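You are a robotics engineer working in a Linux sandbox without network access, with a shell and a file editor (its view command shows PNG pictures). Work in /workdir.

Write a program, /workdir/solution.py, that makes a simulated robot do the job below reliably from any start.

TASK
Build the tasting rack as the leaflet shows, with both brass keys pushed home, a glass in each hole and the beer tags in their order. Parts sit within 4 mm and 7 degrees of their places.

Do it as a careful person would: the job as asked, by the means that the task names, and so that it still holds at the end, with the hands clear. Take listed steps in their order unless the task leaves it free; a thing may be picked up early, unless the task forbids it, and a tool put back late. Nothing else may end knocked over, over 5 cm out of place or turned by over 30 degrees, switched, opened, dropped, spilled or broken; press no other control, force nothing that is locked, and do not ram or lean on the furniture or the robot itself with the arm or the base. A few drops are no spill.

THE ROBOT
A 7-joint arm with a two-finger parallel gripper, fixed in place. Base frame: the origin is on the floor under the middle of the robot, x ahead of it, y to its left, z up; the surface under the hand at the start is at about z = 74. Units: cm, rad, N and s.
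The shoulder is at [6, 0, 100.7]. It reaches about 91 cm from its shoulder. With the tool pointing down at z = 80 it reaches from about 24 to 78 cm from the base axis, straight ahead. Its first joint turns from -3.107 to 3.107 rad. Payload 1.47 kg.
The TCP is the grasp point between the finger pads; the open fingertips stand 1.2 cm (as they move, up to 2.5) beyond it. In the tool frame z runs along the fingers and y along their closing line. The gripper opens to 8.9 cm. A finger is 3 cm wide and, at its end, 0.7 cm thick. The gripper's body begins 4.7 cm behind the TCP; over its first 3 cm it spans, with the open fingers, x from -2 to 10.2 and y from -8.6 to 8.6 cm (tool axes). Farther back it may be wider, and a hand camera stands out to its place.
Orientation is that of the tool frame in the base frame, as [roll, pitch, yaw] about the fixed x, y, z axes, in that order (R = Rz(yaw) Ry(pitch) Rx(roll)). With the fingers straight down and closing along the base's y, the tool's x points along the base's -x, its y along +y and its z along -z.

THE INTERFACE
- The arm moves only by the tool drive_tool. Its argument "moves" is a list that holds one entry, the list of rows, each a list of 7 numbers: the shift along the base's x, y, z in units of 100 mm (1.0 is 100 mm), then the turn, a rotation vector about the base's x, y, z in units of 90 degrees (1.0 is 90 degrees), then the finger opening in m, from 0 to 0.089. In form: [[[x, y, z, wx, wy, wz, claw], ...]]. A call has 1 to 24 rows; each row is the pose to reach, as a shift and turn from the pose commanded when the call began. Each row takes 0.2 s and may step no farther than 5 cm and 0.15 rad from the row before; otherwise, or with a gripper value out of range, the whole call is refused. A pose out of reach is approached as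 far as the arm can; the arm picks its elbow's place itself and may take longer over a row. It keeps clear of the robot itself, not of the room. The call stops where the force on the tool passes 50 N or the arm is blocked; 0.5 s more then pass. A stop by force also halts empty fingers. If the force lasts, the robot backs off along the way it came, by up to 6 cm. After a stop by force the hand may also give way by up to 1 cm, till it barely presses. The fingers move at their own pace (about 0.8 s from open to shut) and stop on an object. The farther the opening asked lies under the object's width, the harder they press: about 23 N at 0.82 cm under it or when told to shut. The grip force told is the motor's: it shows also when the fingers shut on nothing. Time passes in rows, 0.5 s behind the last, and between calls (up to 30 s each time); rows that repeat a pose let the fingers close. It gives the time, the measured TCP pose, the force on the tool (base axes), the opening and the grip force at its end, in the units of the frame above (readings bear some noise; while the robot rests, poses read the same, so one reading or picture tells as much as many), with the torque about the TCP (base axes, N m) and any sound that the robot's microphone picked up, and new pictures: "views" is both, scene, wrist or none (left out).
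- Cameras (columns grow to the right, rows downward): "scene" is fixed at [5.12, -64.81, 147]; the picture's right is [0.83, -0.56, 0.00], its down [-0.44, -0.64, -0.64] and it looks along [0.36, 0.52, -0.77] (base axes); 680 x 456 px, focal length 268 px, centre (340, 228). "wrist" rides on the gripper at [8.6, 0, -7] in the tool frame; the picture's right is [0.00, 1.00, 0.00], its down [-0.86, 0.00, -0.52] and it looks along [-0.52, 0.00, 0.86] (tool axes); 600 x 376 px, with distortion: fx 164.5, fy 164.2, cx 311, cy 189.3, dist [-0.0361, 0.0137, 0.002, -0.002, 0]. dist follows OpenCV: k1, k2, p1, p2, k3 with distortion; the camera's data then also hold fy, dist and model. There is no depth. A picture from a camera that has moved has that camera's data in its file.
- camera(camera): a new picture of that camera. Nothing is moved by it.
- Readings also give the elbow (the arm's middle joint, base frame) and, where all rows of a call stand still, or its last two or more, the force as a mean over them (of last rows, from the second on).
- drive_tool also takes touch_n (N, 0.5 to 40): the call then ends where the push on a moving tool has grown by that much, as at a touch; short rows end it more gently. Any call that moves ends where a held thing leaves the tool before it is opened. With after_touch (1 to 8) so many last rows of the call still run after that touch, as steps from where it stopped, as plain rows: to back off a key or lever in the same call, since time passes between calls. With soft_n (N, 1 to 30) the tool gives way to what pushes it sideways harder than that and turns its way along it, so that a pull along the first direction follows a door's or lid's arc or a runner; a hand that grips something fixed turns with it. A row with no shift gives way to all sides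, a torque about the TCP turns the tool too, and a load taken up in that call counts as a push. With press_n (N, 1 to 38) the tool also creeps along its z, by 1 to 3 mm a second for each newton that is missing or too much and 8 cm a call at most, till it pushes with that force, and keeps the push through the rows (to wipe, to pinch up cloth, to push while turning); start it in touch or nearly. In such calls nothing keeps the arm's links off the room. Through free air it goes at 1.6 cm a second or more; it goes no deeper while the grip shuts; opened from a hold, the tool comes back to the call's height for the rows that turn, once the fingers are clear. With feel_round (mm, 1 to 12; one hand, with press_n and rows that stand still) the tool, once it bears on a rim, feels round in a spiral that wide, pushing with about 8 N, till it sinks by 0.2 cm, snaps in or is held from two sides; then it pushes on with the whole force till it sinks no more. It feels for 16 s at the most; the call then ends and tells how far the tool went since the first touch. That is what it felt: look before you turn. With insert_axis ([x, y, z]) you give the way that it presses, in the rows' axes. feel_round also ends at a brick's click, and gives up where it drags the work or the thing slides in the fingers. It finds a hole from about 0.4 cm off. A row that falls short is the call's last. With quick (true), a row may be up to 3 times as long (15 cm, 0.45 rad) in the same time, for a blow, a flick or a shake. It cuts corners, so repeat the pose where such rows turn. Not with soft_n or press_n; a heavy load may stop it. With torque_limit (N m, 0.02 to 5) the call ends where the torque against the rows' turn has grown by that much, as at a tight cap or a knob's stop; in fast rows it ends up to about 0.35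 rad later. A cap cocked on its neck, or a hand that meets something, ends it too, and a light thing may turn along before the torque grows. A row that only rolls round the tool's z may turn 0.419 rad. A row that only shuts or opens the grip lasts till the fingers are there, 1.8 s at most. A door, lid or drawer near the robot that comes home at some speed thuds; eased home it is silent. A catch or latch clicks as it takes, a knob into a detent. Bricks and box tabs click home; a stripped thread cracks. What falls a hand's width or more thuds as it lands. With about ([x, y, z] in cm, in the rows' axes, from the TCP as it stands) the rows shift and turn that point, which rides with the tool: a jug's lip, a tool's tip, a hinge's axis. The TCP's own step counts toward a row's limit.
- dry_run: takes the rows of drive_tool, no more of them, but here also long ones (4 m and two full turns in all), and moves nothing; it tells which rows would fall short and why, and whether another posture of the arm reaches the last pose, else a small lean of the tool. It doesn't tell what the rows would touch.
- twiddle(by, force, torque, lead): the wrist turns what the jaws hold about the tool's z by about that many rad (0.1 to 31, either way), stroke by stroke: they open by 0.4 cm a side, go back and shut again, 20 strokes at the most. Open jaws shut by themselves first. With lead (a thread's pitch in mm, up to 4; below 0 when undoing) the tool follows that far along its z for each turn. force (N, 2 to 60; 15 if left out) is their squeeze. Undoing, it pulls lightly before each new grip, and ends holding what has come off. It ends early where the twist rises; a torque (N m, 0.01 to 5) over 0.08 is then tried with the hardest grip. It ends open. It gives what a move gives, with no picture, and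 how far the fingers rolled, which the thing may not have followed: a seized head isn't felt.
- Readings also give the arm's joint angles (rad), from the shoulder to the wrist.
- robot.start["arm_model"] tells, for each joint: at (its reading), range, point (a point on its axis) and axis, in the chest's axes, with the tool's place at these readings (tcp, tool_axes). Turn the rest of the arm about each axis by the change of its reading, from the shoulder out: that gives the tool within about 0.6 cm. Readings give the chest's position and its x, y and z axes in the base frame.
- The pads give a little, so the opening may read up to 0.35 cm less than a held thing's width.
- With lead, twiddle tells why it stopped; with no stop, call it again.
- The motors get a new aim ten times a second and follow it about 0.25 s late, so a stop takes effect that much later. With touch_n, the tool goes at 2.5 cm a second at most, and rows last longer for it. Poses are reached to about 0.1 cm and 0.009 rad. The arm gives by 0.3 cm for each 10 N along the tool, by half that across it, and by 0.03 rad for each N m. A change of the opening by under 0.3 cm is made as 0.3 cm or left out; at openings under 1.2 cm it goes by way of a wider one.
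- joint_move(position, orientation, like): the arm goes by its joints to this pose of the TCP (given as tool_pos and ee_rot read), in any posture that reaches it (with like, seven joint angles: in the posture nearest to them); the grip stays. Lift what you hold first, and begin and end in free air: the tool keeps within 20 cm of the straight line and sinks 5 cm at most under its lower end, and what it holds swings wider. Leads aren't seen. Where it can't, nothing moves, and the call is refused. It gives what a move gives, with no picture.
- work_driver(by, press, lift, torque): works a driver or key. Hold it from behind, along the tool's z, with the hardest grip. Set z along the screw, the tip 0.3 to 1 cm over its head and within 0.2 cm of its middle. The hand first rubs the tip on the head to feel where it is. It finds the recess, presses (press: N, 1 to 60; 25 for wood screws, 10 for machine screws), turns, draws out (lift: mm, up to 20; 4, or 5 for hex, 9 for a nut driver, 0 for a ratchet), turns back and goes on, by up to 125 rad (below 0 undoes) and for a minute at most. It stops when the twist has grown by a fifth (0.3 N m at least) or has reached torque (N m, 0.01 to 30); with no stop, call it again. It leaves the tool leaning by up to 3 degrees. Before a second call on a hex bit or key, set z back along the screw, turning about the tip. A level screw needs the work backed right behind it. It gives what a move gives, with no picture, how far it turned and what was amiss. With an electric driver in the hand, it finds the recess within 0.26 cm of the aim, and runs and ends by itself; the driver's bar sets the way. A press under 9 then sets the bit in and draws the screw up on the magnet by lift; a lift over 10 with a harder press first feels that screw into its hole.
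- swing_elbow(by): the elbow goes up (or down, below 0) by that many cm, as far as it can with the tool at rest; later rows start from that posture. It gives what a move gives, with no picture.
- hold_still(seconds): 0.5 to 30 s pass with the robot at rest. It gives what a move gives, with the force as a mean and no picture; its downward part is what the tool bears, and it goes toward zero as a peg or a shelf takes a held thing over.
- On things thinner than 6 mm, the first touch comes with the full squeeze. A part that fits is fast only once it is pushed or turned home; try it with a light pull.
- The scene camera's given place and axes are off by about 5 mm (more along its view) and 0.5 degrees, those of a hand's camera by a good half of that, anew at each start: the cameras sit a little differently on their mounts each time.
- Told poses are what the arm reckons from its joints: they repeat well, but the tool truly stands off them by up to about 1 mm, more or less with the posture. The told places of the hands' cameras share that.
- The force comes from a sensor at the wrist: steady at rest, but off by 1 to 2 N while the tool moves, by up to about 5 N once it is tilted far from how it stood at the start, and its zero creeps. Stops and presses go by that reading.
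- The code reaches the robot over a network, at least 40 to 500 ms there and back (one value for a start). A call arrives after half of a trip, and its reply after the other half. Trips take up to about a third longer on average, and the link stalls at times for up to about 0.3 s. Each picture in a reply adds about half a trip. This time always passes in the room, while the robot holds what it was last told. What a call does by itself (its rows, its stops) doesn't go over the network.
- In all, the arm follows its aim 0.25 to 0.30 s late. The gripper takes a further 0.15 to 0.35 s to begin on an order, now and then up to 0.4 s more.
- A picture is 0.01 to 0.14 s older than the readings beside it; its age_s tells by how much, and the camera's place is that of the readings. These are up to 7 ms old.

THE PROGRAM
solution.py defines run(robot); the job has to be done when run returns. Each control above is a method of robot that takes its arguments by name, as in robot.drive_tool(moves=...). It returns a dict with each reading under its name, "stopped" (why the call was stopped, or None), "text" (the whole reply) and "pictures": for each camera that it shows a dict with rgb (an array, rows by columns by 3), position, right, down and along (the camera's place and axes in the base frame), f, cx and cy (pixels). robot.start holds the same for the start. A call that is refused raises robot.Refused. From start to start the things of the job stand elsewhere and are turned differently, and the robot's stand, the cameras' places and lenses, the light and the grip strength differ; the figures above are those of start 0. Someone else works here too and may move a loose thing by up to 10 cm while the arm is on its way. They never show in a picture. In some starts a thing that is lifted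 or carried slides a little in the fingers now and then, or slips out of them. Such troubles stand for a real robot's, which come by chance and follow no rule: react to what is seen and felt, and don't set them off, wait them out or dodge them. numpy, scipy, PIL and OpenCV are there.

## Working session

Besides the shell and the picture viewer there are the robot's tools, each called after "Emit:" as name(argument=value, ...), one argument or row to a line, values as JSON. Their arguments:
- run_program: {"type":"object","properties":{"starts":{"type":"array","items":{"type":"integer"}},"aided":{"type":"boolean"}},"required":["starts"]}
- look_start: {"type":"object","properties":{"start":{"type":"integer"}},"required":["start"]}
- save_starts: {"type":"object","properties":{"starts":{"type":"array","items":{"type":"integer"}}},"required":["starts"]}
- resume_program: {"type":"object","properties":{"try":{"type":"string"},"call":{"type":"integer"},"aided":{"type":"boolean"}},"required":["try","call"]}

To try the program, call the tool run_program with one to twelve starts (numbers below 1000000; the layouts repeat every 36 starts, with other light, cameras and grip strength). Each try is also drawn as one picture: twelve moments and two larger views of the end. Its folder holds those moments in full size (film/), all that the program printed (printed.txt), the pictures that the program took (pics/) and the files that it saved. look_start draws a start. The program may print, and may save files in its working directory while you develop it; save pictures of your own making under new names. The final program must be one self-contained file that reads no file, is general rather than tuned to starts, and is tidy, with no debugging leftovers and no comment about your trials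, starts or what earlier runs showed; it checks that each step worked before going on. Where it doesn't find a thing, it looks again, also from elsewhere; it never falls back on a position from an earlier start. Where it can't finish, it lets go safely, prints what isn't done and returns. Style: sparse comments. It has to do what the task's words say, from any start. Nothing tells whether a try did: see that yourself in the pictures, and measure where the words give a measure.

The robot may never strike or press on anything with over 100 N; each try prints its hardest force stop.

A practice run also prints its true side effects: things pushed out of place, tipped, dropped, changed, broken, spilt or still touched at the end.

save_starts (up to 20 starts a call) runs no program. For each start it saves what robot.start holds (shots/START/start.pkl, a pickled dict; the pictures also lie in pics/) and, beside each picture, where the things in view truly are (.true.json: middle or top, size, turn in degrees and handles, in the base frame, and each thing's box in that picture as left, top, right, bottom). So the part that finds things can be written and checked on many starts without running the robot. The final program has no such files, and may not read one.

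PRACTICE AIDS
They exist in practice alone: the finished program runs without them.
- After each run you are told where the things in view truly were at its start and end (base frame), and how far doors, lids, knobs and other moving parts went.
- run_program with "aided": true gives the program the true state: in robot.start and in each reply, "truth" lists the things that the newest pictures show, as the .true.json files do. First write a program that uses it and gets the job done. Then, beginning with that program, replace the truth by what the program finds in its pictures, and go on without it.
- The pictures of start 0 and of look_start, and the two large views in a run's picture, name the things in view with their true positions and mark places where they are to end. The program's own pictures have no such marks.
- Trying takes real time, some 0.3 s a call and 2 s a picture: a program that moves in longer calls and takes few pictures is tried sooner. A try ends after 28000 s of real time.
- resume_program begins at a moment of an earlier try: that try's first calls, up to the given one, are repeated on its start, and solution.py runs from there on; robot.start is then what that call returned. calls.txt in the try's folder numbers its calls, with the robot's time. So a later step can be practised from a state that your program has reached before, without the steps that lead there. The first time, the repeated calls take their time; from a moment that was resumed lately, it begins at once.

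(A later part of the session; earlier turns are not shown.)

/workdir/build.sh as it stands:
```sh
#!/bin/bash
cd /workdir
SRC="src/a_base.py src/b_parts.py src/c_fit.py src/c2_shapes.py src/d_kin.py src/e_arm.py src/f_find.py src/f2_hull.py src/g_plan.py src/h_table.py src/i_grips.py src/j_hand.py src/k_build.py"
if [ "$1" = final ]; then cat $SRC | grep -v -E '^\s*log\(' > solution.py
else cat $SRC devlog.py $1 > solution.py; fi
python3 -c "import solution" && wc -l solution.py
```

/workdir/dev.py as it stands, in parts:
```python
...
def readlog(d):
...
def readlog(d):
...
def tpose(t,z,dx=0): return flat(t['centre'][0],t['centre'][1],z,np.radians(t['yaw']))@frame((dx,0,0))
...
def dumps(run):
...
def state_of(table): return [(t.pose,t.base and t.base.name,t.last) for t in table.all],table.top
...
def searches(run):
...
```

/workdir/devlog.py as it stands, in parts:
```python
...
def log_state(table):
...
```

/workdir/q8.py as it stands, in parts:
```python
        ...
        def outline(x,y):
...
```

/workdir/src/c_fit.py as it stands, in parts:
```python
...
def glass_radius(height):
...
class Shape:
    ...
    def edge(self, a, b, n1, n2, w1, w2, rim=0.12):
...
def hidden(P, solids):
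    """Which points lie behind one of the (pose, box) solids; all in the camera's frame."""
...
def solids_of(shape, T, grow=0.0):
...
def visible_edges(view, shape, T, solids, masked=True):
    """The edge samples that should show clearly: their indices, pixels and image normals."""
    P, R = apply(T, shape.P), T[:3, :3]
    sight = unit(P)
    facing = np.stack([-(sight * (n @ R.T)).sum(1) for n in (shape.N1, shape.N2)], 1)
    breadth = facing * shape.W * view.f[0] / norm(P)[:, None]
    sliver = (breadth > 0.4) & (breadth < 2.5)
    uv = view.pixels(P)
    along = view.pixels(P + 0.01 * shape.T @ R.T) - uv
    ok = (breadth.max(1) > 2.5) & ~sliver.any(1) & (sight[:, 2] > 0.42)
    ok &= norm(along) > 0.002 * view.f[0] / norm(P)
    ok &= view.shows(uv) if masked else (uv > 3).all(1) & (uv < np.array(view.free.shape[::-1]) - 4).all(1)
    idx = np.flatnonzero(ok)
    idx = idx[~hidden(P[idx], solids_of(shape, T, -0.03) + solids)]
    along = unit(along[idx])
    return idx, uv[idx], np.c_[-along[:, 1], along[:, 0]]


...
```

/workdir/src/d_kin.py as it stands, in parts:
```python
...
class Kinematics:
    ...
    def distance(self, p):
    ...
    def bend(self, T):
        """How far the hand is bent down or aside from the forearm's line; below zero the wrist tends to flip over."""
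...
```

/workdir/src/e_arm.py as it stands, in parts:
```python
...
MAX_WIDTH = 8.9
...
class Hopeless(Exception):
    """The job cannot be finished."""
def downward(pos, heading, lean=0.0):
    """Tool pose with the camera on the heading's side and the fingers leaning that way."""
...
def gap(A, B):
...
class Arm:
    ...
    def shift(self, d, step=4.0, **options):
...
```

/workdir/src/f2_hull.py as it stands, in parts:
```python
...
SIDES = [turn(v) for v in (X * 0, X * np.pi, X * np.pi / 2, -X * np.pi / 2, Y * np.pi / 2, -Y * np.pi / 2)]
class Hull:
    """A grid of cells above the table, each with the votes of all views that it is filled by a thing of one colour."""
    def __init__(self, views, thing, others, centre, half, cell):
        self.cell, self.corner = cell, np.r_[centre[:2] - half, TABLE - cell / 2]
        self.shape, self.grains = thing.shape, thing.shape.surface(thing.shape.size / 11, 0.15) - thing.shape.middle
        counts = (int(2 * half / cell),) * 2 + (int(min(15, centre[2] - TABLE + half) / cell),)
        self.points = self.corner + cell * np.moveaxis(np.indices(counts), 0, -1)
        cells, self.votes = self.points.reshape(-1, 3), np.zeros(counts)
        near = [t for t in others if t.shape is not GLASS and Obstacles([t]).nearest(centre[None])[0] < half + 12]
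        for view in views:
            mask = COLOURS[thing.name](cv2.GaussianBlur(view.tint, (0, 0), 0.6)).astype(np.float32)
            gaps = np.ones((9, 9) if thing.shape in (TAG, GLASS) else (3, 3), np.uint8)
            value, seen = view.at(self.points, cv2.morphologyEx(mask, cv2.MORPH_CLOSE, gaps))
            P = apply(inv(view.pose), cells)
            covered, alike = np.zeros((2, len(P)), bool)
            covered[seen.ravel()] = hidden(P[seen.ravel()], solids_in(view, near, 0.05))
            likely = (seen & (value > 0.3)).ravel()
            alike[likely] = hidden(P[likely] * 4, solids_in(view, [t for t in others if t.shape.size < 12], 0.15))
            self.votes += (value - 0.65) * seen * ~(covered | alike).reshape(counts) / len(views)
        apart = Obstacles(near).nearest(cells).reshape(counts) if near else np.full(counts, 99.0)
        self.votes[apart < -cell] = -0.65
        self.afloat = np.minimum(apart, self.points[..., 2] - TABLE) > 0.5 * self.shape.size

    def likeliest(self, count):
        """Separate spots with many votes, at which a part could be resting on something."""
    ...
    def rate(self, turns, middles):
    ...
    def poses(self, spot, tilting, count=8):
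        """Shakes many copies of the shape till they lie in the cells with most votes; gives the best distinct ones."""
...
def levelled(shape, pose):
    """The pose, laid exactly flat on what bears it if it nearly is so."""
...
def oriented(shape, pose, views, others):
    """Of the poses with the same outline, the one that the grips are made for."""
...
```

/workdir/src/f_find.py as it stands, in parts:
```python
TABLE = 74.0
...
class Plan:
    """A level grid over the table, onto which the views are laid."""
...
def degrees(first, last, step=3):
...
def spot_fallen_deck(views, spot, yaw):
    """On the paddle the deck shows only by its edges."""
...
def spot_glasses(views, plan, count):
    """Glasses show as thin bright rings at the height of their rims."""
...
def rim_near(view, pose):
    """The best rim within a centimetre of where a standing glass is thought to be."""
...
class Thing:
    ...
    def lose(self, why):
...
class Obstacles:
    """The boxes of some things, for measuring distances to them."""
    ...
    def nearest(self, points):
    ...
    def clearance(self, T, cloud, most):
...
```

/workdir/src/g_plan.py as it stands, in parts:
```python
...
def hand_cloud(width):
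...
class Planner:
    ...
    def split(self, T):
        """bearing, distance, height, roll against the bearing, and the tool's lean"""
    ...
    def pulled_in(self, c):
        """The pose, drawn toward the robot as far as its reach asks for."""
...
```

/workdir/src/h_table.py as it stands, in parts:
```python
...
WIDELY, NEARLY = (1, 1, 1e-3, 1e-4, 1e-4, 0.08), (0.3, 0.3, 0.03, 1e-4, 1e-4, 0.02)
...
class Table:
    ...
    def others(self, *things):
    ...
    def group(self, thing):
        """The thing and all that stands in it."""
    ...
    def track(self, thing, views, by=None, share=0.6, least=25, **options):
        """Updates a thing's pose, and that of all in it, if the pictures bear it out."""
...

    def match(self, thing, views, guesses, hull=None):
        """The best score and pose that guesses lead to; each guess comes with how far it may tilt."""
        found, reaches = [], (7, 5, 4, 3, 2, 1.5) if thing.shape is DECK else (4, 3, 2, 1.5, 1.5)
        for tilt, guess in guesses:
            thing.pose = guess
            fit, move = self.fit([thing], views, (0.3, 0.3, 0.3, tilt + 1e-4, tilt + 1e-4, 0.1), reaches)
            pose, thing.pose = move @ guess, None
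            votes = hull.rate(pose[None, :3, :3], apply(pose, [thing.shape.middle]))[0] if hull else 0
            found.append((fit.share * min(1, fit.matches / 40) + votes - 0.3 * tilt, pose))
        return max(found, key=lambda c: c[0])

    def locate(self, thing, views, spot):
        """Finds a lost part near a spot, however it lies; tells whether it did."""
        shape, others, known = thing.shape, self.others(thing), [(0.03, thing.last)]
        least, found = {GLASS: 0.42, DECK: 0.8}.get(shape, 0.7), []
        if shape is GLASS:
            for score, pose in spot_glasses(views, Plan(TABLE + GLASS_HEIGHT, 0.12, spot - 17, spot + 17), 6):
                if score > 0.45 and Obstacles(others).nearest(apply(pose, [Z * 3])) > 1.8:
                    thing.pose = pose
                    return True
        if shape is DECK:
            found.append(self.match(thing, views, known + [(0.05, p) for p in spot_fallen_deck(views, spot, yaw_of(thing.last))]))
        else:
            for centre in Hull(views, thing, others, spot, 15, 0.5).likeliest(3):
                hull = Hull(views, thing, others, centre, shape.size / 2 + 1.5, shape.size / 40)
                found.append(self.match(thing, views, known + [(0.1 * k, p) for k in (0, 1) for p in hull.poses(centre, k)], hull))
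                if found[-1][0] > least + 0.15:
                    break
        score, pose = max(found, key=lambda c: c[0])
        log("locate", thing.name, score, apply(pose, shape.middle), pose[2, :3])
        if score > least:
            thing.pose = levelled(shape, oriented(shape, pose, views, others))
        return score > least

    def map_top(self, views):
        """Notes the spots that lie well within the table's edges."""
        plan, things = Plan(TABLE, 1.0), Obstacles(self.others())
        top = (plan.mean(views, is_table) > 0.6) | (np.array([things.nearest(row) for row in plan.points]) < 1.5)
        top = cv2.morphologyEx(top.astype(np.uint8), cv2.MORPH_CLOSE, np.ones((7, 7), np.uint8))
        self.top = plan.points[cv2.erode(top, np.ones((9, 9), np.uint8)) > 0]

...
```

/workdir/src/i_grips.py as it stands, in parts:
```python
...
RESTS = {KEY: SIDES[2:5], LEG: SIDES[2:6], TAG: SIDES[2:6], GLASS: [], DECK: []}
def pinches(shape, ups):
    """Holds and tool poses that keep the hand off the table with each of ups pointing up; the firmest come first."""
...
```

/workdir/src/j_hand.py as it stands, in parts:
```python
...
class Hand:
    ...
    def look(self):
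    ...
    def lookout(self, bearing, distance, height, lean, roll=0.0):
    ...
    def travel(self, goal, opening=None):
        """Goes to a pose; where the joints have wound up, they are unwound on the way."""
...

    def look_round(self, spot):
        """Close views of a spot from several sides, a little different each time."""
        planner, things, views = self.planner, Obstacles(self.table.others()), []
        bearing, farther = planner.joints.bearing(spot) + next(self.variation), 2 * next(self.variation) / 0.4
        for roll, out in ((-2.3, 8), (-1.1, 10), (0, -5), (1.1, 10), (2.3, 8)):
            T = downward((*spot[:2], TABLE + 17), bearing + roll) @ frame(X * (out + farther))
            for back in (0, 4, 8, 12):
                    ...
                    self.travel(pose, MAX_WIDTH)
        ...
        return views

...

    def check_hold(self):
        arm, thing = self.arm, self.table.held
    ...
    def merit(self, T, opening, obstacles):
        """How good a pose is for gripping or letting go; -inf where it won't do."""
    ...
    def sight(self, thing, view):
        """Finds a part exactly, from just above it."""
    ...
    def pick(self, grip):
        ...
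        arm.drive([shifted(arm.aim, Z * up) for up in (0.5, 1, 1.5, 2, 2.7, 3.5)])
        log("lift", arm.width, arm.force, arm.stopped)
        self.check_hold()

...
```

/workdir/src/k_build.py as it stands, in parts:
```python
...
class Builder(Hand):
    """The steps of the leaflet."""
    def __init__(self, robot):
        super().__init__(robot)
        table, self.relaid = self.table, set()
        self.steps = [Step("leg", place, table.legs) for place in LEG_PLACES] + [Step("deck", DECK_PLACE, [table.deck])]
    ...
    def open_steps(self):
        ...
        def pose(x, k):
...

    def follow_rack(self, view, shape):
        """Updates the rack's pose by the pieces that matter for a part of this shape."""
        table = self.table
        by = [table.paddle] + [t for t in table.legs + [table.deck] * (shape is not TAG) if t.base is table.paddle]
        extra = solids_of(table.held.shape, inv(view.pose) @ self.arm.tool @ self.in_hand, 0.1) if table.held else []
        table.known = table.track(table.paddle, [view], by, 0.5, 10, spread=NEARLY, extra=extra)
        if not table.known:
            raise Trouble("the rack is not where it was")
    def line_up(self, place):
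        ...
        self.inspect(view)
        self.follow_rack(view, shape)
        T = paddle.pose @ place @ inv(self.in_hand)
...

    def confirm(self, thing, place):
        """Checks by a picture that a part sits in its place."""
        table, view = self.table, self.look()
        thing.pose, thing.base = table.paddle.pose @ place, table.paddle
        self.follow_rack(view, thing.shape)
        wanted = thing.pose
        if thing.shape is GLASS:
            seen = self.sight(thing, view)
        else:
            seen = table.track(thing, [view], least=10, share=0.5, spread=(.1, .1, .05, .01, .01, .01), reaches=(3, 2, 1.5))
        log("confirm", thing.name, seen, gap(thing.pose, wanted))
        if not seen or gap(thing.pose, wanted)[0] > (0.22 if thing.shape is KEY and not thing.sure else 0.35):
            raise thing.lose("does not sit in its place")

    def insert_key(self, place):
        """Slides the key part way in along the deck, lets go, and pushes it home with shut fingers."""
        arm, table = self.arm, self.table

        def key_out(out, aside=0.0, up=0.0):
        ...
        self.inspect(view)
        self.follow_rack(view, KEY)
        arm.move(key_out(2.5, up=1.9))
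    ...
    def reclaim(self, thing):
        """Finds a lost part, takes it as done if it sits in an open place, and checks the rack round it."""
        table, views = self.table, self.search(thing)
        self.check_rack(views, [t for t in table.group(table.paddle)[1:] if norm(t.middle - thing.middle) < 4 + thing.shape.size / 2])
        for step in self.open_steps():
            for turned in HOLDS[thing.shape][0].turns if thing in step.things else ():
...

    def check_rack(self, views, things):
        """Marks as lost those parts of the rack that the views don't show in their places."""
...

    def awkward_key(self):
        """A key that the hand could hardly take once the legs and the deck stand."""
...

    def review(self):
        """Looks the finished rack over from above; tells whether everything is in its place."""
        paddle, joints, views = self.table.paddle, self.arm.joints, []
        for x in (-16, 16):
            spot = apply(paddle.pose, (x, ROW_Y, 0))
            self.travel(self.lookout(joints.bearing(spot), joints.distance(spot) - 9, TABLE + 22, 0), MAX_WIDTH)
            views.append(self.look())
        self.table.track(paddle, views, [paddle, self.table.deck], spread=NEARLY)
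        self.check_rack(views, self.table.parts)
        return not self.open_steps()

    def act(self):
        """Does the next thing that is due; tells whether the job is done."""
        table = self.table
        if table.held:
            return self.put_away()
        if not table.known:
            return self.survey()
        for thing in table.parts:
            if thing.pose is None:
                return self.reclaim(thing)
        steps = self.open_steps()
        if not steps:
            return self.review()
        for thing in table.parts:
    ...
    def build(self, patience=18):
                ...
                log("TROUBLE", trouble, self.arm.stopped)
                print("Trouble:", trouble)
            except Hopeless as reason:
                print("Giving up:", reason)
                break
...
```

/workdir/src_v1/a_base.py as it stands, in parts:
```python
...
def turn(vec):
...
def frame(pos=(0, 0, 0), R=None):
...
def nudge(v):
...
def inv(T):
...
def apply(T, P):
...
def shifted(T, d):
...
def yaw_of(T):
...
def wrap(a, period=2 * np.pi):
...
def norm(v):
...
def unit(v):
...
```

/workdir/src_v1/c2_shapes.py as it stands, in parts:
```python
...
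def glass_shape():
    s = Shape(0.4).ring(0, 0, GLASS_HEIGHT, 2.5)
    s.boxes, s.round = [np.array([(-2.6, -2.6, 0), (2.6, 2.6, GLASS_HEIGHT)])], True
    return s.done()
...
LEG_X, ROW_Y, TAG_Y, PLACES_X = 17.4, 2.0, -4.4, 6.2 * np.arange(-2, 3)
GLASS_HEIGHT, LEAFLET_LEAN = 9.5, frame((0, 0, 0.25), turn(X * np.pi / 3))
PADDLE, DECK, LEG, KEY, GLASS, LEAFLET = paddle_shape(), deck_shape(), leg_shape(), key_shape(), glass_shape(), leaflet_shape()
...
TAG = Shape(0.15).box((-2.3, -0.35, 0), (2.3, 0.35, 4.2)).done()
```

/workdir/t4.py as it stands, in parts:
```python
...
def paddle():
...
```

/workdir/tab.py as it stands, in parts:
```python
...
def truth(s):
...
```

View /workdir/v/a.png

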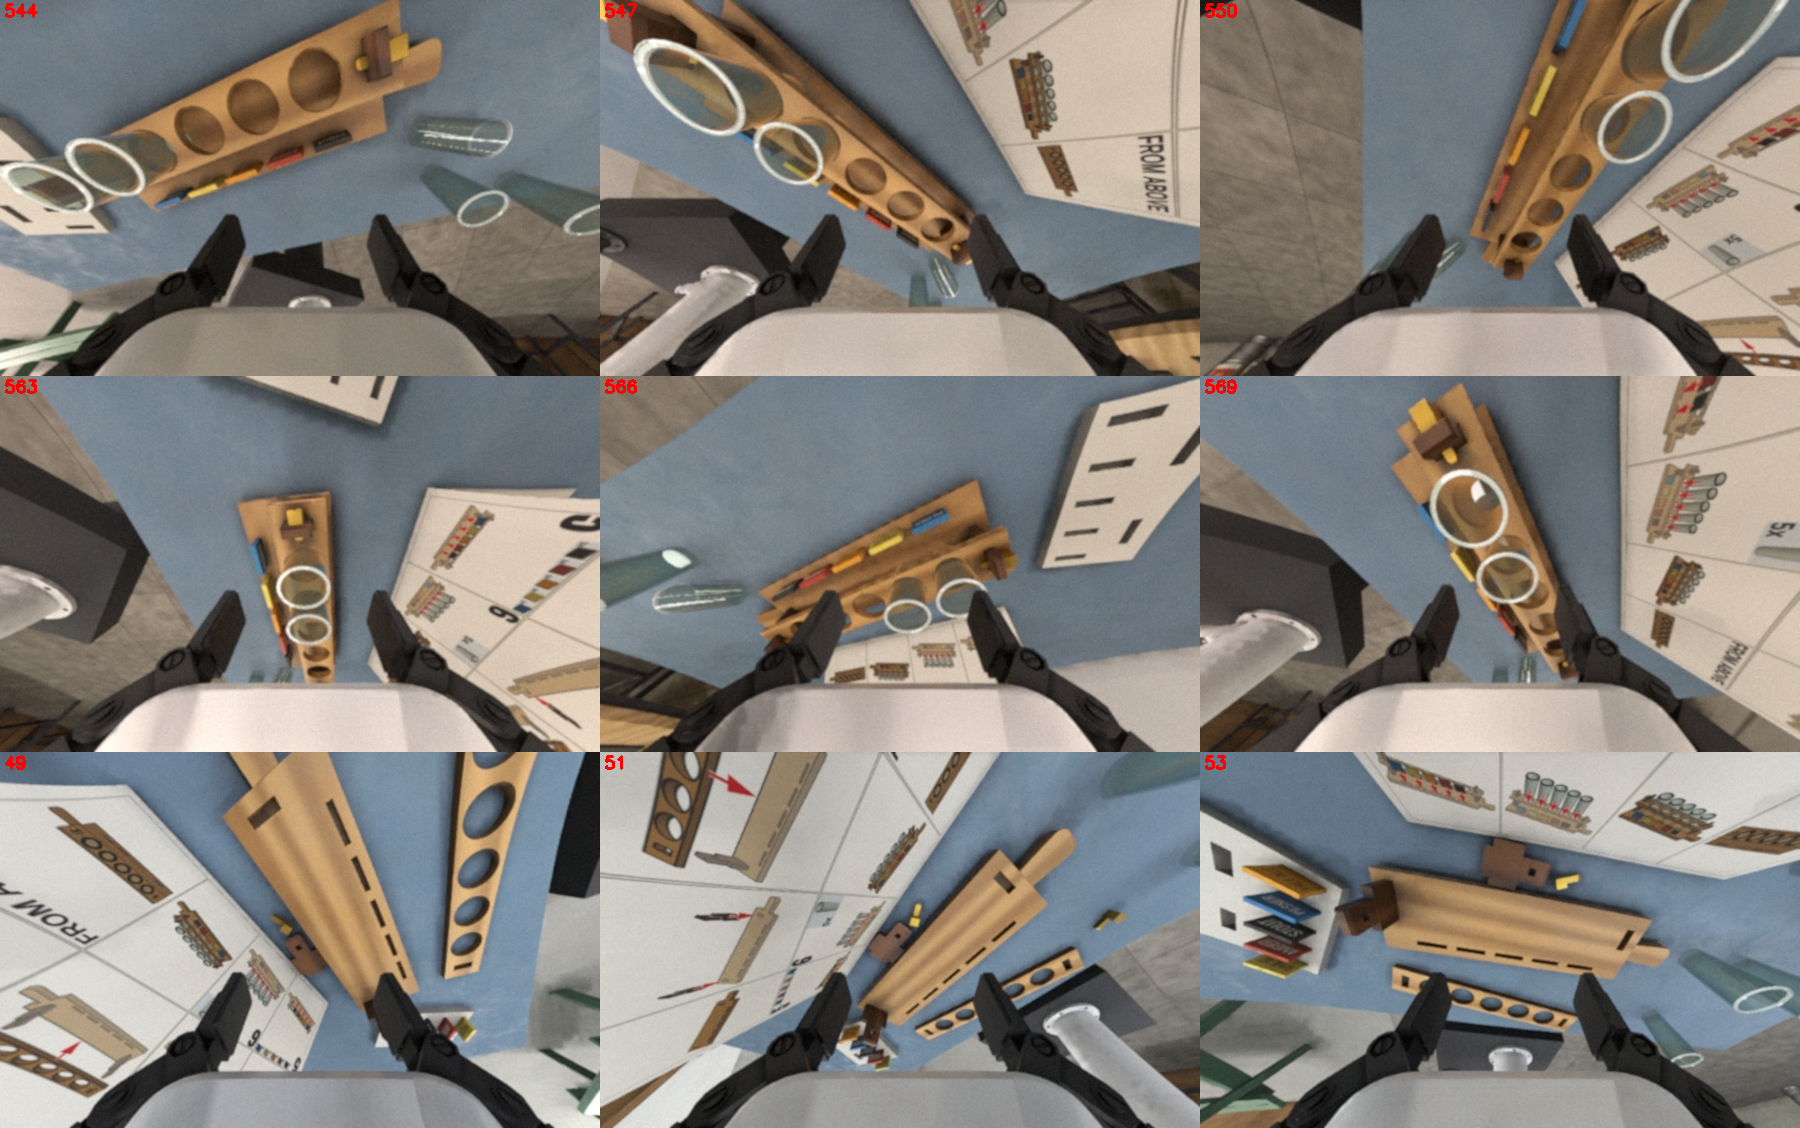

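```bash
cd /workdir; cat q13.py; cat > q22.py <<'E'
exec(open('dev.py').read())
import time
run='016_start16'
L=readlog(run)
class R: start=L[0][3]
for n,table,thing,V,spot,t in searches(run):
    break
table.locate(thing,V,spot); print(thing.pose)
h=Builder(R); h.table=table
pickle.dump(state_of(table),open('s16.pkl','wb'))
for side in [SIDES[0]]+RESTS[LEG]:
    P=pinches(LEG,[thing.pose[2,:3],side[2]])
    print(side[2],len(P))
    for nm,among in (('all',table.others(thing)),('fixed',[table.paddle,table.leaflet]),('leaf',[table.leaflet]),('pad',[table.paddle])):
        ob=Obstacles(among)
        r=[(min(ob.clearance(thing.pose@G@Q,hand_cloud(hold.open),1.5) for Q in (np.eye(4),frame(-Z*4.5))),h.merit(thing.pose@G,hold.open,ob),hold.width,h.arm.joints.bend(thing.pose@G)) for f,hold,G in P]
        if r: print('  ',nm,np.array(max(r)),sum(x[1]>-99 for x in r))
E
OMP_NUM_THREADS=1 python3 q22.py
```

```text
exec(open('/workdir/q6.py').read().split("if __name__")[0])
class R: pass
B={}
for key,(name,table,thing,dropped,V,t,where) in alldrops():
    if len(sys.argv)>1 and not any(a in name for a in sys.argv[1:]): continue
    K=pickle.load(open('known2.pkl','rb'))
    r=R(); r.start=pickle.load(open(f'shots/{key[0]}/start.pkl','rb')); b=Builder(r); b.table=table
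    thing.pose=K[key[0]].get(table.all.index(thing))
    if thing.pose is None: continue
    thing.pose=levelled(thing.shape,oriented(thing.shape,thing.pose,V,table.others(thing)))
    W=[View(r.start['pictures']['scene'])]; W[0].tint=tints(W[0].rgb)-table_tint(W); table.map_top(W)
    out=[]; t0=time.time()
    def pick(g): b.g=g
    def put(p):
        g=b.g; l=[np.degrees(np.arccos(-(P@g.tool)[2,2])) for P in (g.thing.pose@g.pick_turn,p)]
        out.append('%s w%.1f m%.1f lean %.0f/%.0f ->%.0f'%('' if g.thing is thing else g.thing.name,g.hold.width,g.merit,*l,tilt_of(p))); g.thing.pose=p; g.thing.base=None
    b.pick,b.set_down=pick,put; tl=tilt_of(thing.pose)
    try:
        for _ in range(4):
            b.relay(thing)
            if not b.astray(thing) and b.g.thing is thing: break
    except Trouble as e: out.append(str(e))
    print(key,name[:5],where,'%.0f'%tl,out,'%.0fs'%(time.time()-t0),flush=True)
[[ 0.    -0.999 -0.043 56.564]
 [ 0.     0.043 -0.999 11.691]
 [ 1.    -0.     0.    74.6  ]
 [ 0.     0.     0.     1.   ]]
[0. 0. 1.] 107
   all [-0.515   -inf  3.     0.684] 0
   fixed [-0.515   -inf  3.     0.684] 0
   leaf [-0.203   -inf  3.     0.728] 0
   pad [-0.515   -inf  3.     0.684] 0
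[0. 1. 0.] 0
[ 0. -1.  0.] 0
[-1.  0.  0.] 0
[1. 0. 0.] 719
   all [-0.515   -inf  3.     0.684] 0
   fixed [-0.515   -inf  3.     0.684] 0
   leaf [-0.105   -inf  3.     0.619] 0
   pad [-0.515   -inf  3.     0.684] 0
```

```bash
cd /workdir; cat q11.py q6.py | head -60; python3 - <<'E'
import re
p='/workdir/src/c_fit.py'; s=open(p).read()
s=s.replace("""    ok = (breadth.max(1) > 2.5) & ~sliver.any(1) & (sight[:, 2] > 0.42)
""","""    ok = np.where(shape.W[:, 0] > 0, (breadth.max(1) > 2.5) & ~sliver.any(1), facing.prod(1) < 0) & (sight[:, 2] > 0.42)
""")
s=s.replace('''    """The edge samples that should show clearly: their indices, pixels and image normals."""''','''    """The edge samples that should show clearly: indices, pixels and image normals. Faces of no width show only as an outline."""''')
s=s.replace("idx = idx[~hidden(P[idx], solids_of(shape, T, -0.03) + solids)]","idx = idx[~hidden(P[idx], solids_of(shape, T, -0.03) * (not shape.round) + solids)]")
open(p,'w').write(s)
p='/workdir/src/c2_shapes.py'; s=open(p).read()
s=s.replace("""    s.boxes, s.round =""","""    for a in np.radians(np.arange(0, 360, 15)):
        left, out, right = (turn(Z * (a + d)) @ unit(np.array([1, 0, -0.068])) for d in np.radians([-7.5, 0, 7.5]))
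        s.edge(*(out * (1, 1, 0) * glass_radius(z) + Z * z for z in (0, GLASS_HEIGHT)), left, right, 0, 0, 0.5)
    s.boxes, s.round =""")
open(p,'w').write(s)
E
grep -n 'GLASS.P' src/*.py
```

```text
exec(open('/workdir/q6.py').read().split("if __name__")[0])
last=[None]
def log(*a):
    if a[0]=='locate': last[0]=a
ims=[]
for key,(name,table,thing,dropped,V,t,where) in alldrops():
    if len(sys.argv)>1 and not any(a in name for a in sys.argv[1:]): continue
    thing.last=dropped; t0=time.time(); last[0]=(0,0,-1)
    ok=table.locate(thing,V,apply(dropped,thing.shape.middle))
    if not ok: print(key,name,'NOT FOUND',last[0][2]); continue
    KNOWN[key[0]][table.all.index(thing)]=thing.pose
    print(key,name[:6],'sc %.2f err %.2f tilt %.0f/%.0f low %.2f %.0fs'%(last[0][2],norm(thing.middle-t['centre']),tilt_of(thing.pose),t['tilt'],apply(thing.pose,thing.shape.surface(1.))[:,2].min(),time.time()-t0),
      '%.3f'%lettering(V,thing.pose,table.others(thing)) if thing.shape is TAG else '',flush=True)
    if thing.shape is TAG:
        v=max(V,key=lambda v:abs(lettering([v],thing.pose,table.others(thing)))); eye=apply(inv(thing.pose),v.pose[:3,3]); s=np.sign(eye[1])
        g=np.array([[(-s*x,.35*s,z) for x in np.linspace(-2.8,2.8,140)] for z in np.linspace(4.7,-.5,130)])
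        ims.append(label(v.at(apply(thing.pose,g),v.rgb)[0][:,:,::-1].astype(np.uint8),key))
pickle.dump(KNOWN,open('known2.pkl','wb'))
if ims: sheet(ims,W=1200)
exec(open('/workdir/dev.py').read())
import time
def alldrops(runs=(0,2,9,18)):
    for r in runs:
        D=drops(f'013_start{r}'); known=KNOWN.setdefault(r,{})
        for k,d in enumerate(D):
            if d[5] is None or d[5]['centre'][2]<70 or (r,k)==(9,1): continue
            for i,p in known.items():
                if d[1].all[i] is not d[2] and i in [D[j][1].all.index(D[j][2]) for j in range(k)]: d[1].all[i].pose=p
            yield (r,k),d
try: KNOWN=pickle.load(open('known.pkl','rb'))
except Exception: KNOWN={}
def tilt_of(T): return np.degrees(np.arccos(T[2,2]))
if __name__=='__main__':
  for key,(name,table,thing,dropped,V,t,where) in alldrops():
    if name=='deck' or (len(sys.argv)>1 and not any(a in name for a in sys.argv[1:])): continue
    others=table.others(thing); c=np.array(t['centre']); shape=thing.shape
    spot=Hull(V,thing,others,dropped[:3,3],15,.5).likeliest()
    H=Hull(V,thing,others,spot,shape.size*.5+1.5,shape.size/40); R=[]
    for tl in (0,1):
      for n,p in enumerate(H.poses(spot,tl)):
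        thing.pose=p
        fit,move=table.fit([thing],V,spread=(.3,.3,.3,.1*tl+1e-4,.1*tl+1e-4,.1),reaches=(4,3,2,1.5,1.5)); q=move@p
        sc=H.rate(q[None,:3,:3],apply(q,shape.middle)[None])[0]
        R.append((fit.share+sc-.03*tl,q,' | %s%d %.2f %.2f %.2f %3.0f'%('FT'[tl],n,sc,fit.share,norm(apply(q,shape.middle)-c),tilt_of(q))))
    R.sort(key=lambda r:-r[0]); KNOWN[key[0]][table.all.index(thing)]=R[0][1]
    nxt=[r for r in R if norm(apply(r[1],shape.middle)-apply(R[0][1],shape.middle))>.25 or abs(tilt_of(r[1])-tilt_of(R[0][1]))>15]
    print(key,name[:5],t['tilt'],'seed %.1f'%norm(spot-c),R[0][2],'  next',''.join(r[2] for r in nxt[:1]),flush=True)
  pickle.dump(KNOWN,open('known.pkl','wb'))
src/j_hand.py:181:                rim = apply(glass.pose, GLASS.P)
```

```bash
cd /workdir; python3 - <<'E'
p='/workdir/src/j_hand.py'; s=open(p).read()
s=s.replace("rim = apply(glass.pose, GLASS.P)","rim = apply(glass.pose, GLASS.P[GLASS.P[:, 2] == GLASS_HEIGHT])")
open(p,'w').write(s)
p='/workdir/src/f2_hull.py'; s=open(p).read()
s=s.replace("if t.shape.size < 12]","if t.shape.size < 12 or t.shape is thing.shape]")
open(p,'w').write(s)
p='/workdir/src/h_table.py'; s=open(p).read()
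a=s.index("    def match(self"); b=s.index("    def map_top")
s=s[:a]+'''    def match(self, thing, views, guesses, hull=None):
        """The best score and pose that guesses lead to; each guess comes with how far it may tilt."""
        found, reaches = [], (7, 5, 4, 3, 2, 1.5) if thing.shape is DECK else (5, 3, 2, 1.5, 1.5)
        twins = [t.middle for t in self.others(thing) if t.shape is thing.shape]
        for tilt, guess in guesses:
            thing.pose = guess
            fit, move = self.fit([thing], views, (0.3, 0.3, 0.3, tilt + 1e-4, tilt + 1e-4, 0.1), reaches)
            pose, thing.pose = move @ guess, None
            middle = apply(pose, thing.shape.middle)
            votes = hull.rate(pose[None, :3, :3], middle[None])[0] if hull else 0
            taken = any(norm(middle - twin) < 0.25 * thing.shape.size for twin in twins)
            found.append((fit.share * min(1, fit.matches / 40) + votes - 0.3 * tilt - taken, pose))
        return max(found, key=lambda c: c[0])

    def locate(self, thing, views, spot):
        """Finds a lost part near a spot, however it lies; tells whether it did."""
        shape, others, known = thing.shape, self.others(thing), [(0.03, thing.last)]
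        least, found = {GLASS: 0.45, DECK: 0.8}.get(shape, 0.7), []
        if shape is GLASS:
            for score, pose in spot_glasses(views, Plan(TABLE + GLASS_HEIGHT, 0.12, spot - 17, spot + 17), 6):
                if score > 0.45 and Obstacles(others).nearest(apply(pose, [Z * 3])) > 1.8:
                    thing.pose = pose
                    return True
        if shape is DECK:
            found.append((*self.match(thing, views, known + [(0.05, p) for p in spot_fallen_deck(views, spot, yaw_of(thing.last))]), None))
        else:
            for centre in Hull(views, thing, others, spot, 15, 0.5).likeliest(3):
                hull = Hull(views, thing, others, centre, shape.size / 2 + 1.5, shape.size / 40)
                guesses = known + [(0.1 * k, p) for k in (0, 1) for p in hull.poses(centre, k)]
                found.append((*self.match(thing, views, guesses, hull), hull))
                if found[-1][0] > least + 0.15:
                    break
        score, pose, hull = max(found, key=lambda c: c[0])
        log("first", score)
        for shakes in np.random.default_rng(0).normal(size=(3, 16, 6)) * np.repeat([0.3, 1.6 / shape.size], 3):
            if least - 0.25 < score < least + 0.25:
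                guesses = [(0.1, pose @ frame(shape.middle) @ nudge(shake) @ frame(-shape.middle)) for shake in shakes]
                score, pose = max((score, pose), self.match(thing, views, guesses, hull), key=lambda c: c[0])
        log("locate", thing.name, score, apply(pose, shape.middle), pose[2, :3])
        if score > least:
            thing.pose = levelled(shape, oriented(shape, pose, views, others))
        return score > least

'''+s[b:]
open(p,'w').write(s)
E
cat > q18.py <<'E'
exec(open('/workdir/dev.py').read())
import time
last={}
def log(*a):
    if a[0]=='locate': last['s']=a[2]
    if a[0]=='first': last['f']=a[1]
only=os.environ.get('ONLY','')
for pat in sys.argv[1:]:
  for d in sorted(glob.glob(f'runs/{pat}*')):
    if not os.path.exists(d+'/dumps.pkl'): continue
    seen=[]
    for n,table,thing,V,spot,t in searches(d[5:]):
        if only not in thing.name or (t and t['centre'] in seen[-2:] and seen.count(t['centre'])>1): continue
        seen.append(t and t['centre'])
        t0=time.time(); last.update(s=9,f=9); ok=table.locate(thing,V,spot)
        print(d[5:],n,thing.name,'sc %.2f>%.2f'%(last['f'],last['s']),'err %.2f tilt %.0f/%.0f'%(norm(thing.middle-t['centre']),np.degrees(np.arccos(min(1,thing.pose[2,2]))),t['tilt']) if ok and t else (ok,t and t['centre'],ok and thing.middle),'%.0fs'%(time.time()-t0),flush=True)
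E
export OMP_NUM_THREADS=1; (timeout 570 python3 q11.py glass > v/o1.txt; ONLY=glass timeout 400 python3 q18.py 014 015 016 >> v/o1.txt ) & (ONLY=tag timeout 570 python3 q18.py 016 014 > v/o2.txt); sleep 1; cat v/o1.txt v/o2.txt
```

```text
(0, 10) glass sc 0.76 err 0.80 tilt 86/86 low 74.00 5s 
(9, 8) glass sc 0.85 err 0.07 tilt 86/86 low 74.00 5s 
(18, 8) glass sc 0.81 err 0.54 tilt 86/86 low 74.00 5s 
016_start10 464 glass sc 9.00>9.00 err 0.26 tilt 0/0 0s
016_start10 502 glass sc 9.00>9.00 err 0.08 tilt 0/0 0s
016_start10 536 glass sc 0.74>0.74 err 0.56 tilt 86/86 7s
016_start10 550 glass sc 0.70>0.70 err 0.66 tilt 86/86 8s
016_start24 397 glass sc 0.83>0.83 err 0.18 tilt 86/86 8s
016_start24 421 glass sc 0.82>0.82 err 0.04 tilt 86/86 8s
016_start24 445 glass sc 0.87>0.87 err 0.15 tilt 86/86 7s
016_start24 471 glass sc 9.00>9.00 err 0.10 tilt 0/0 0s
016_start24 505 glass sc 1.00>1.00 err 1.22 tilt 86/86 6s
016_start24 519 glass sc 0.74>0.74 err 0.15 tilt 86/86 7s
016_start24 549 glass sc 0.83>0.83 err 1.08 tilt 86/86 7s
016_start24 581 glass sc 9.00>9.00 err 0.07 tilt 0/0 0s
016_start3 371 glass sc 0.75>0.75 err 0.22 tilt 86/86 9s
016_start3 384 glass sc 0.59>0.69 err 0.22 tilt 86/86 27s
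016_start3 410 glass sc 9.00>9.00 err 0.19 tilt 0/0 0s
016_start33 563 glass sc 0.89>0.89 err 0.08 tilt 86/86 5s
016_start33 604 glass sc 0.78>0.78 err 0.08 tilt 86/86 5s
016_start33 630 glass sc 9.00>9.00 err 0.17 tilt 0/0 0s
016_start7 473 glass sc 9.00>9.00 err 0.10 tilt 0/0 0s
016_start10 321 wheat tag sc 1.04>1.04 err 0.12 tilt 0/0 10s
016_start10 406 amber tag sc 1.25>1.25 err 0.13 tilt 0/0 8s
016_start24 134 pilsner tag sc 1.01>1.01 err 0.10 tilt 13/13 14s
016_start24 179 wheat tag sc 1.31>1.31 err 0.09 tilt 90/90 7s
016_start24 239 pale ale tag sc 1.18>1.18 err 0.06 tilt 90/90 8s
016_start24 268 pale ale tag sc 1.22>1.22 err 0.09 tilt 90/90 9s
016_start3 144 pilsner tag sc 0.76>0.88 err 0.16 tilt 107/17 30s
016_start3 241 amber tag sc 1.11>1.11 err 0.14 tilt 90/90 11s
016_start33 376 pale ale tag sc 1.00>1.00 err 0.08 tilt 0/0 10s
016_start33 425 amber tag sc 1.23>1.23 err 0.05 tilt 0/0 9s
016_start7 273 amber tag sc 1.22>1.22 err 0.06 tilt 90/90 10s
016_start7 347 stout tag sc 1.18>1.18 err 0.07 tilt 90/90 8s
014_start39 223 stout tag sc 0.98>0.98 err 0.08 tilt 0/0 8s
```

```bash
cd /workdir; OMP_NUM_THREADS=1 python3 - <<'E'
exec(open('/workdir/dev.py').read())
from tab import truth
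out=[]
for s in range(36):
    T=truth(s)
    if 'flight paddle' not in T: continue
    P=tpose(T['flight paddle'][0],76.1,-3.3); p=P[:3,3]-(6,0,0)
    out.append((s,round(norm(p[:2])),round(np.degrees(wrap(np.arctan2(P[1,1],P[0,1])-np.arctan2(p[1],p[0]))))))
print(out)
E
cat q3.py | head -30
```

```text
[(0, 41, -6), (1, 57, 10), (2, 56, -153), (3, 42, -1), (4, 60, 11), (5, 55, -2), (6, 57, 13), (7, 49, 15), (8, 48, 4), (9, 57, 5), (10, 51, 8), (11, 42, -3), (12, 50, 5), (13, 43, 21), (14, 46, 16), (15, 61, 2), (16, 42, -10), (17, 50, 11), (18, 57, 178), (19, 56, 9), (20, 43, 19), (21, 44, -5), (22, 53, -166), (23, 49, 14), (24, 46, -8), (25, 58, -167), (26, 47, -5), (27, 54, -3), (28, 56, -6), (29, 38, 12), (30, 51, -6), (31, 49, -3), (32, 49, -24), (33, 52, 11), (34, 53, -3), (35, 57, -161)]
exec(open('dev.py').read())
# truth of the held thing in the tool frame, over each carry
def carry(run,verbose=True):
    L=readlog(run); held=None; out=[]
    for n,name,kw,o,dt in L:
        if 'tool_pos' not in o or 'truth' not in o: continue
        T=tool_of(o)
        holding=o['grip_force']>5 and o['gripper_width']>.4
        parts=[t for t in o['truth'] if t['name'] not in('flight paddle','leaflet','slotted block')]
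        if not parts: continue
        t=min(parts,key=lambda t:norm(np.array(t['centre'])-T[:3,3]-2*T[:3,2]))
        rel=T[:3,:3].T@(np.array(t['centre'])-T[:3,3])
        if o['stopped'] and 'left the tool' in o['stopped']:
            w=[x for x in o['truth'] if x['name']==held[0]]; w=min(w,key=lambda t:norm(np.array(t['centre'][:2])-T[:2,3]))
            out.append(f"{n} SLIP {held[0]} {o['stopped'][:17]} after {o['time_s']-held[3]:.1f}s from {held[4]} tool {T[:3,3].round(0)} -> {w['centre']} tilt {w['tilt']} {o.get('sound')}"); held=None; continue
        if not holding: held=None; continue
        if held is None: held=[t['name'],rel,t['tilt'],o['time_s'],T[:3,3].round(0)]; continue
        if t['name']==held[0] and (norm(rel-held[1])>.22 or abs(t['tilt']-held[2])>2):
            out.append(f"{n} slide {t['name']} {'feel ' if 'feel_round' in kw else 'touch ' if 'touch_n' in kw else ''}{(rel-held[1]).round(1)} tilt {t['tilt']} after {o['time_s']-held[3]:.1f}s"); held[1],held[2]=rel,t['tilt']
    return out
if __name__=='__main__':
  for r in sys.argv[1:]:
    for d in sorted(glob.glob(f'runs/{r}*')):
        print(d); [print('   ',x) for x in carry(d[5:])]
```

```bash
cd /workdir; python3 - <<'E'
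p='/workdir/src/h_table.py'; s=open(p).read()
s=s.replace("""        for shakes in np.random.default_rng(0).normal(size=(3, 16, 6)) * np.repeat([0.3, 1.6 / shape.size], 3):
            if least - 0.25 < score < least + 0.25:
                guesses = [(0.1, pose @ frame(shape.middle) @ nudge(shake) @ frame(-shape.middle)) for shake in shakes]
""","""        for shakes in np.random.default_rng(0).normal(size=(3, 14, 6)) * np.repeat([0.3, 1.6 / shape.size], 3):
            if least - 0.25 < score < least + 0.25:
                shakes = np.r_[shakes, np.eye(6)[3:] * np.pi / 2]
                guesses = [(0.1, pose @ frame(shape.middle) @ nudge(shake) @ frame(-shape.middle)) for shake in shakes]
""")
s=s.replace("{GLASS: 0.45, DECK: 0.8}","{GLASS: 0.55, DECK: 0.8}")
open(p,'w').write(s)

p='/workdir/src/j_hand.py'; s=open(p).read()
a=s.index("    def look_round"); b=s.index("    def check_hold")
s=s[:a]+'''    def look_from(self, T):
        """A list with the view from a pose, or from nearer the robot; empty if there is no room for the hand."""
        planner, things = self.planner, Obstacles(self.table.others())
        for back in (0, 4, 8, 12):
            pose = planner.pulled_in(planner.split(T) + (0, -back, back / 2, 0, 0, 0))
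            if planner.reaches(pose) and things.clearance(pose, hand_cloud(MAX_WIDTH), 3) > 2.5:
                self.travel(pose, MAX_WIDTH)
                return [self.look()]
        return []

    def look_round(self, spot):
        """Close views of a spot from several sides, a little different each time."""
        bearing, farther = self.arm.joints.bearing(spot) + next(self.variation), 5 * next(self.variation)
        return [view for roll, out in ((-2.3, 8), (-1.1, 10), (0, -5), (1.1, 10), (2.3, 8))
                for view in self.look_from(downward((*spot[:2], TABLE + 17), bearing + roll) @ frame(X * (out + farther)))]

    def search(self, thing):
        """Looks for a lost part where it was last, then all round."""
        table, last = self.table, apply(thing.last, thing.shape.middle)
        around = [last + turn(Z * a) @ X * far for far, step in ((20, 60), (36, 40)) for a in degrees(0, 360, step)]
        for spot in [last, last] + [p for p in around if norm((table.top - p)[:, :2]).min() < 6] + [last]:
            views = self.look_round(spot)
            log("dump", "search", table.all.index(thing), spot, log_state(table), [(v.told, v.pose) for v in views], self.tint)
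            if len(views) > 1 and table.locate(thing, views, spot):
                if norm((thing.middle - spot)[:2]) > 7:
                    spot = thing.middle
                    thing.lose("is seen from afar")
                    views = self.look_round(spot) + views[-2:]
                    log("dump", "search", table.all.index(thing), spot, log_state(table), [(v.told, v.pose) for v in views], self.tint)
                    if not table.locate(thing, views, spot):
                        continue
                thing.sure = norm(thing.middle - last) < 0.5
                return
        raise Hopeless(f"the {thing.name} was not found")

'''+s[b:]
s=s.replace("""        log("lift", arm.width, arm.force, arm.stopped)
""","""        if Obstacles(table.others()).nearest(apply(arm.tool @ self.in_hand, thing.shape.skin)).min() < 0:
            arm.shift(Z * 3, step=1, touch_n=8)
        log("lift", arm.width, arm.force, arm.stopped)
""")
open(p,'w').write(s)

p='/workdir/src/k_build.py'; s=open(p).read()
s=s.replace("table, self.relaid = self.table, set()","table, self.relaid, self.in_doubt = self.table, set(), False")
s=s.replace('''    def follow_rack(self, view, shape):
        """Updates the rack's pose by the pieces that matter for a part of this shape."""
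        table = self.table
        by = [table.paddle] + [t for t in table.legs + [table.deck] * (shape is not TAG) if t.base is table.paddle]
        extra = solids_of(table.held.shape, inv(view.pose) @ self.arm.tool @ self.in_hand, 0.1) if table.held else []
        table.known = table.track(table.paddle, [view], by, 0.5, 10, spread=NEARLY, extra=extra)
''','''    def follow_rack(self, views, shape=None):
        """Updates the rack's pose by the pieces that matter for a part of this shape."""
        table = self.table
        by = [table.paddle] + [t for t in table.legs + [table.deck] * (shape is not TAG) if t.base is table.paddle]
        extra = solids_of(table.held.shape, inv(views[0].pose) @ self.arm.tool @ self.in_hand, 0.1) if table.held else []
        table.known = table.track(table.paddle, views, by, 0.5, 10, spread=NEARLY, extra=extra)
''')
s=s.replace("self.follow_rack(view, shape)","self.follow_rack([view], shape)").replace("self.follow_rack(view, KEY)","self.follow_rack([view])")
a=s.index("    def confirm"); b=s.index("    def insert_key")
s=s[:a]+'''    def confirm(self, thing, place):
        """Checks by a picture that a part sits in its place; a tag shows that only from the front."""
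        table = self.table
        thing.pose, thing.base = table.paddle.pose @ place, table.paddle
        front = shifted(self.arm.aim, 2 * Z - 10 * table.paddle.pose[:3, 1])
        views = thing.shape is TAG and self.look_from(front) or [self.look()]
        self.follow_rack(views, thing.shape)
        wanted = thing.pose
        if thing.shape is GLASS:
            seen = self.sight(thing, views[0])
        else:
            seen = table.track(thing, views, least=10, share=0.5, spread=(.1, .1, .05, .01, .01, .01), reaches=(3, 2, 1.5))
        far, angle = gap(thing.pose, wanted)
        log("confirm", thing.name, seen, far, angle)
        if not seen or angle > 0.09 or far > (0.22 if thing.shape is KEY and not thing.sure else 0.35):
            raise thing.lose("does not sit in its place")

'''+s[b:]
s=s.replace('''        """Finds a lost part, takes it as done if it sits in an open place, and checks the rack round it."""
        table, views = self.table, self.search(thing)
        self.check_rack(views, [t for t in table.group(table.paddle)[1:] if norm(t.middle - thing.middle) < 4 + thing.shape.size / 2])
''','''        """Finds a lost part, and takes it as done if it sits in an open place."""
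        table = self.table
        self.search(thing)
''')
a=s.index("    def check_rack"); b=s.index("    def awkward_key")
s=s[:a]+s[b:]
a=s.index("    def review"); b=s.index("    def act")
s=s[:a]+'''    def review(self):
        """Looks the rack over from above and marks as lost what is not in its place; tells whether it is complete."""
        table, joints, views = self.table, self.arm.joints, []
        for x in (-16, 16):
            spot = apply(table.paddle.pose, (x, ROW_Y, 0))
            self.travel(self.lookout(joints.bearing(spot), joints.distance(spot) - 9, TABLE + 22, 0), MAX_WIDTH)
            views.append(self.look())
        self.follow_rack(views)
        for thing in table.group(table.paddle)[1:]:
            if thing.shape is GLASS:
                gone = max(rim_near(view, thing.pose)[0] for view in views) < 0.3
            else:
                fit, move = table.fit([thing], views, (.1, .1, .05, .01, .01, .01), (3, 2, 1.5))
                gone = fit.samples > 20 and (fit.share < 0.4 or norm(fit.x[:3]) > 0.25)
            log("check", thing.name, gone)
            if gone and not thing.sure:
                print("Trouble:", thing.lose("is out of place"))
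        self.in_doubt = False
        return not self.open_steps()

'''+s[b:]
s=s.replace("""        if not steps:
            return self.review()""","""        if self.in_doubt or not steps:
            return self.review()""")
s=s.replace("""                print("Trouble:", trouble)
""","""                print("Trouble:", trouble)
                self.in_doubt = True
""")
open(p,'w').write(s)
E
./build.sh; OMP_NUM_THREADS=1 ONLY=pils timeout 500 python3 q18.py 016_start3
```

```text
1904 solution.py
016_start3 144 pilsner tag sc 0.76>0.94 err 0.21 tilt 17/17 25s
```

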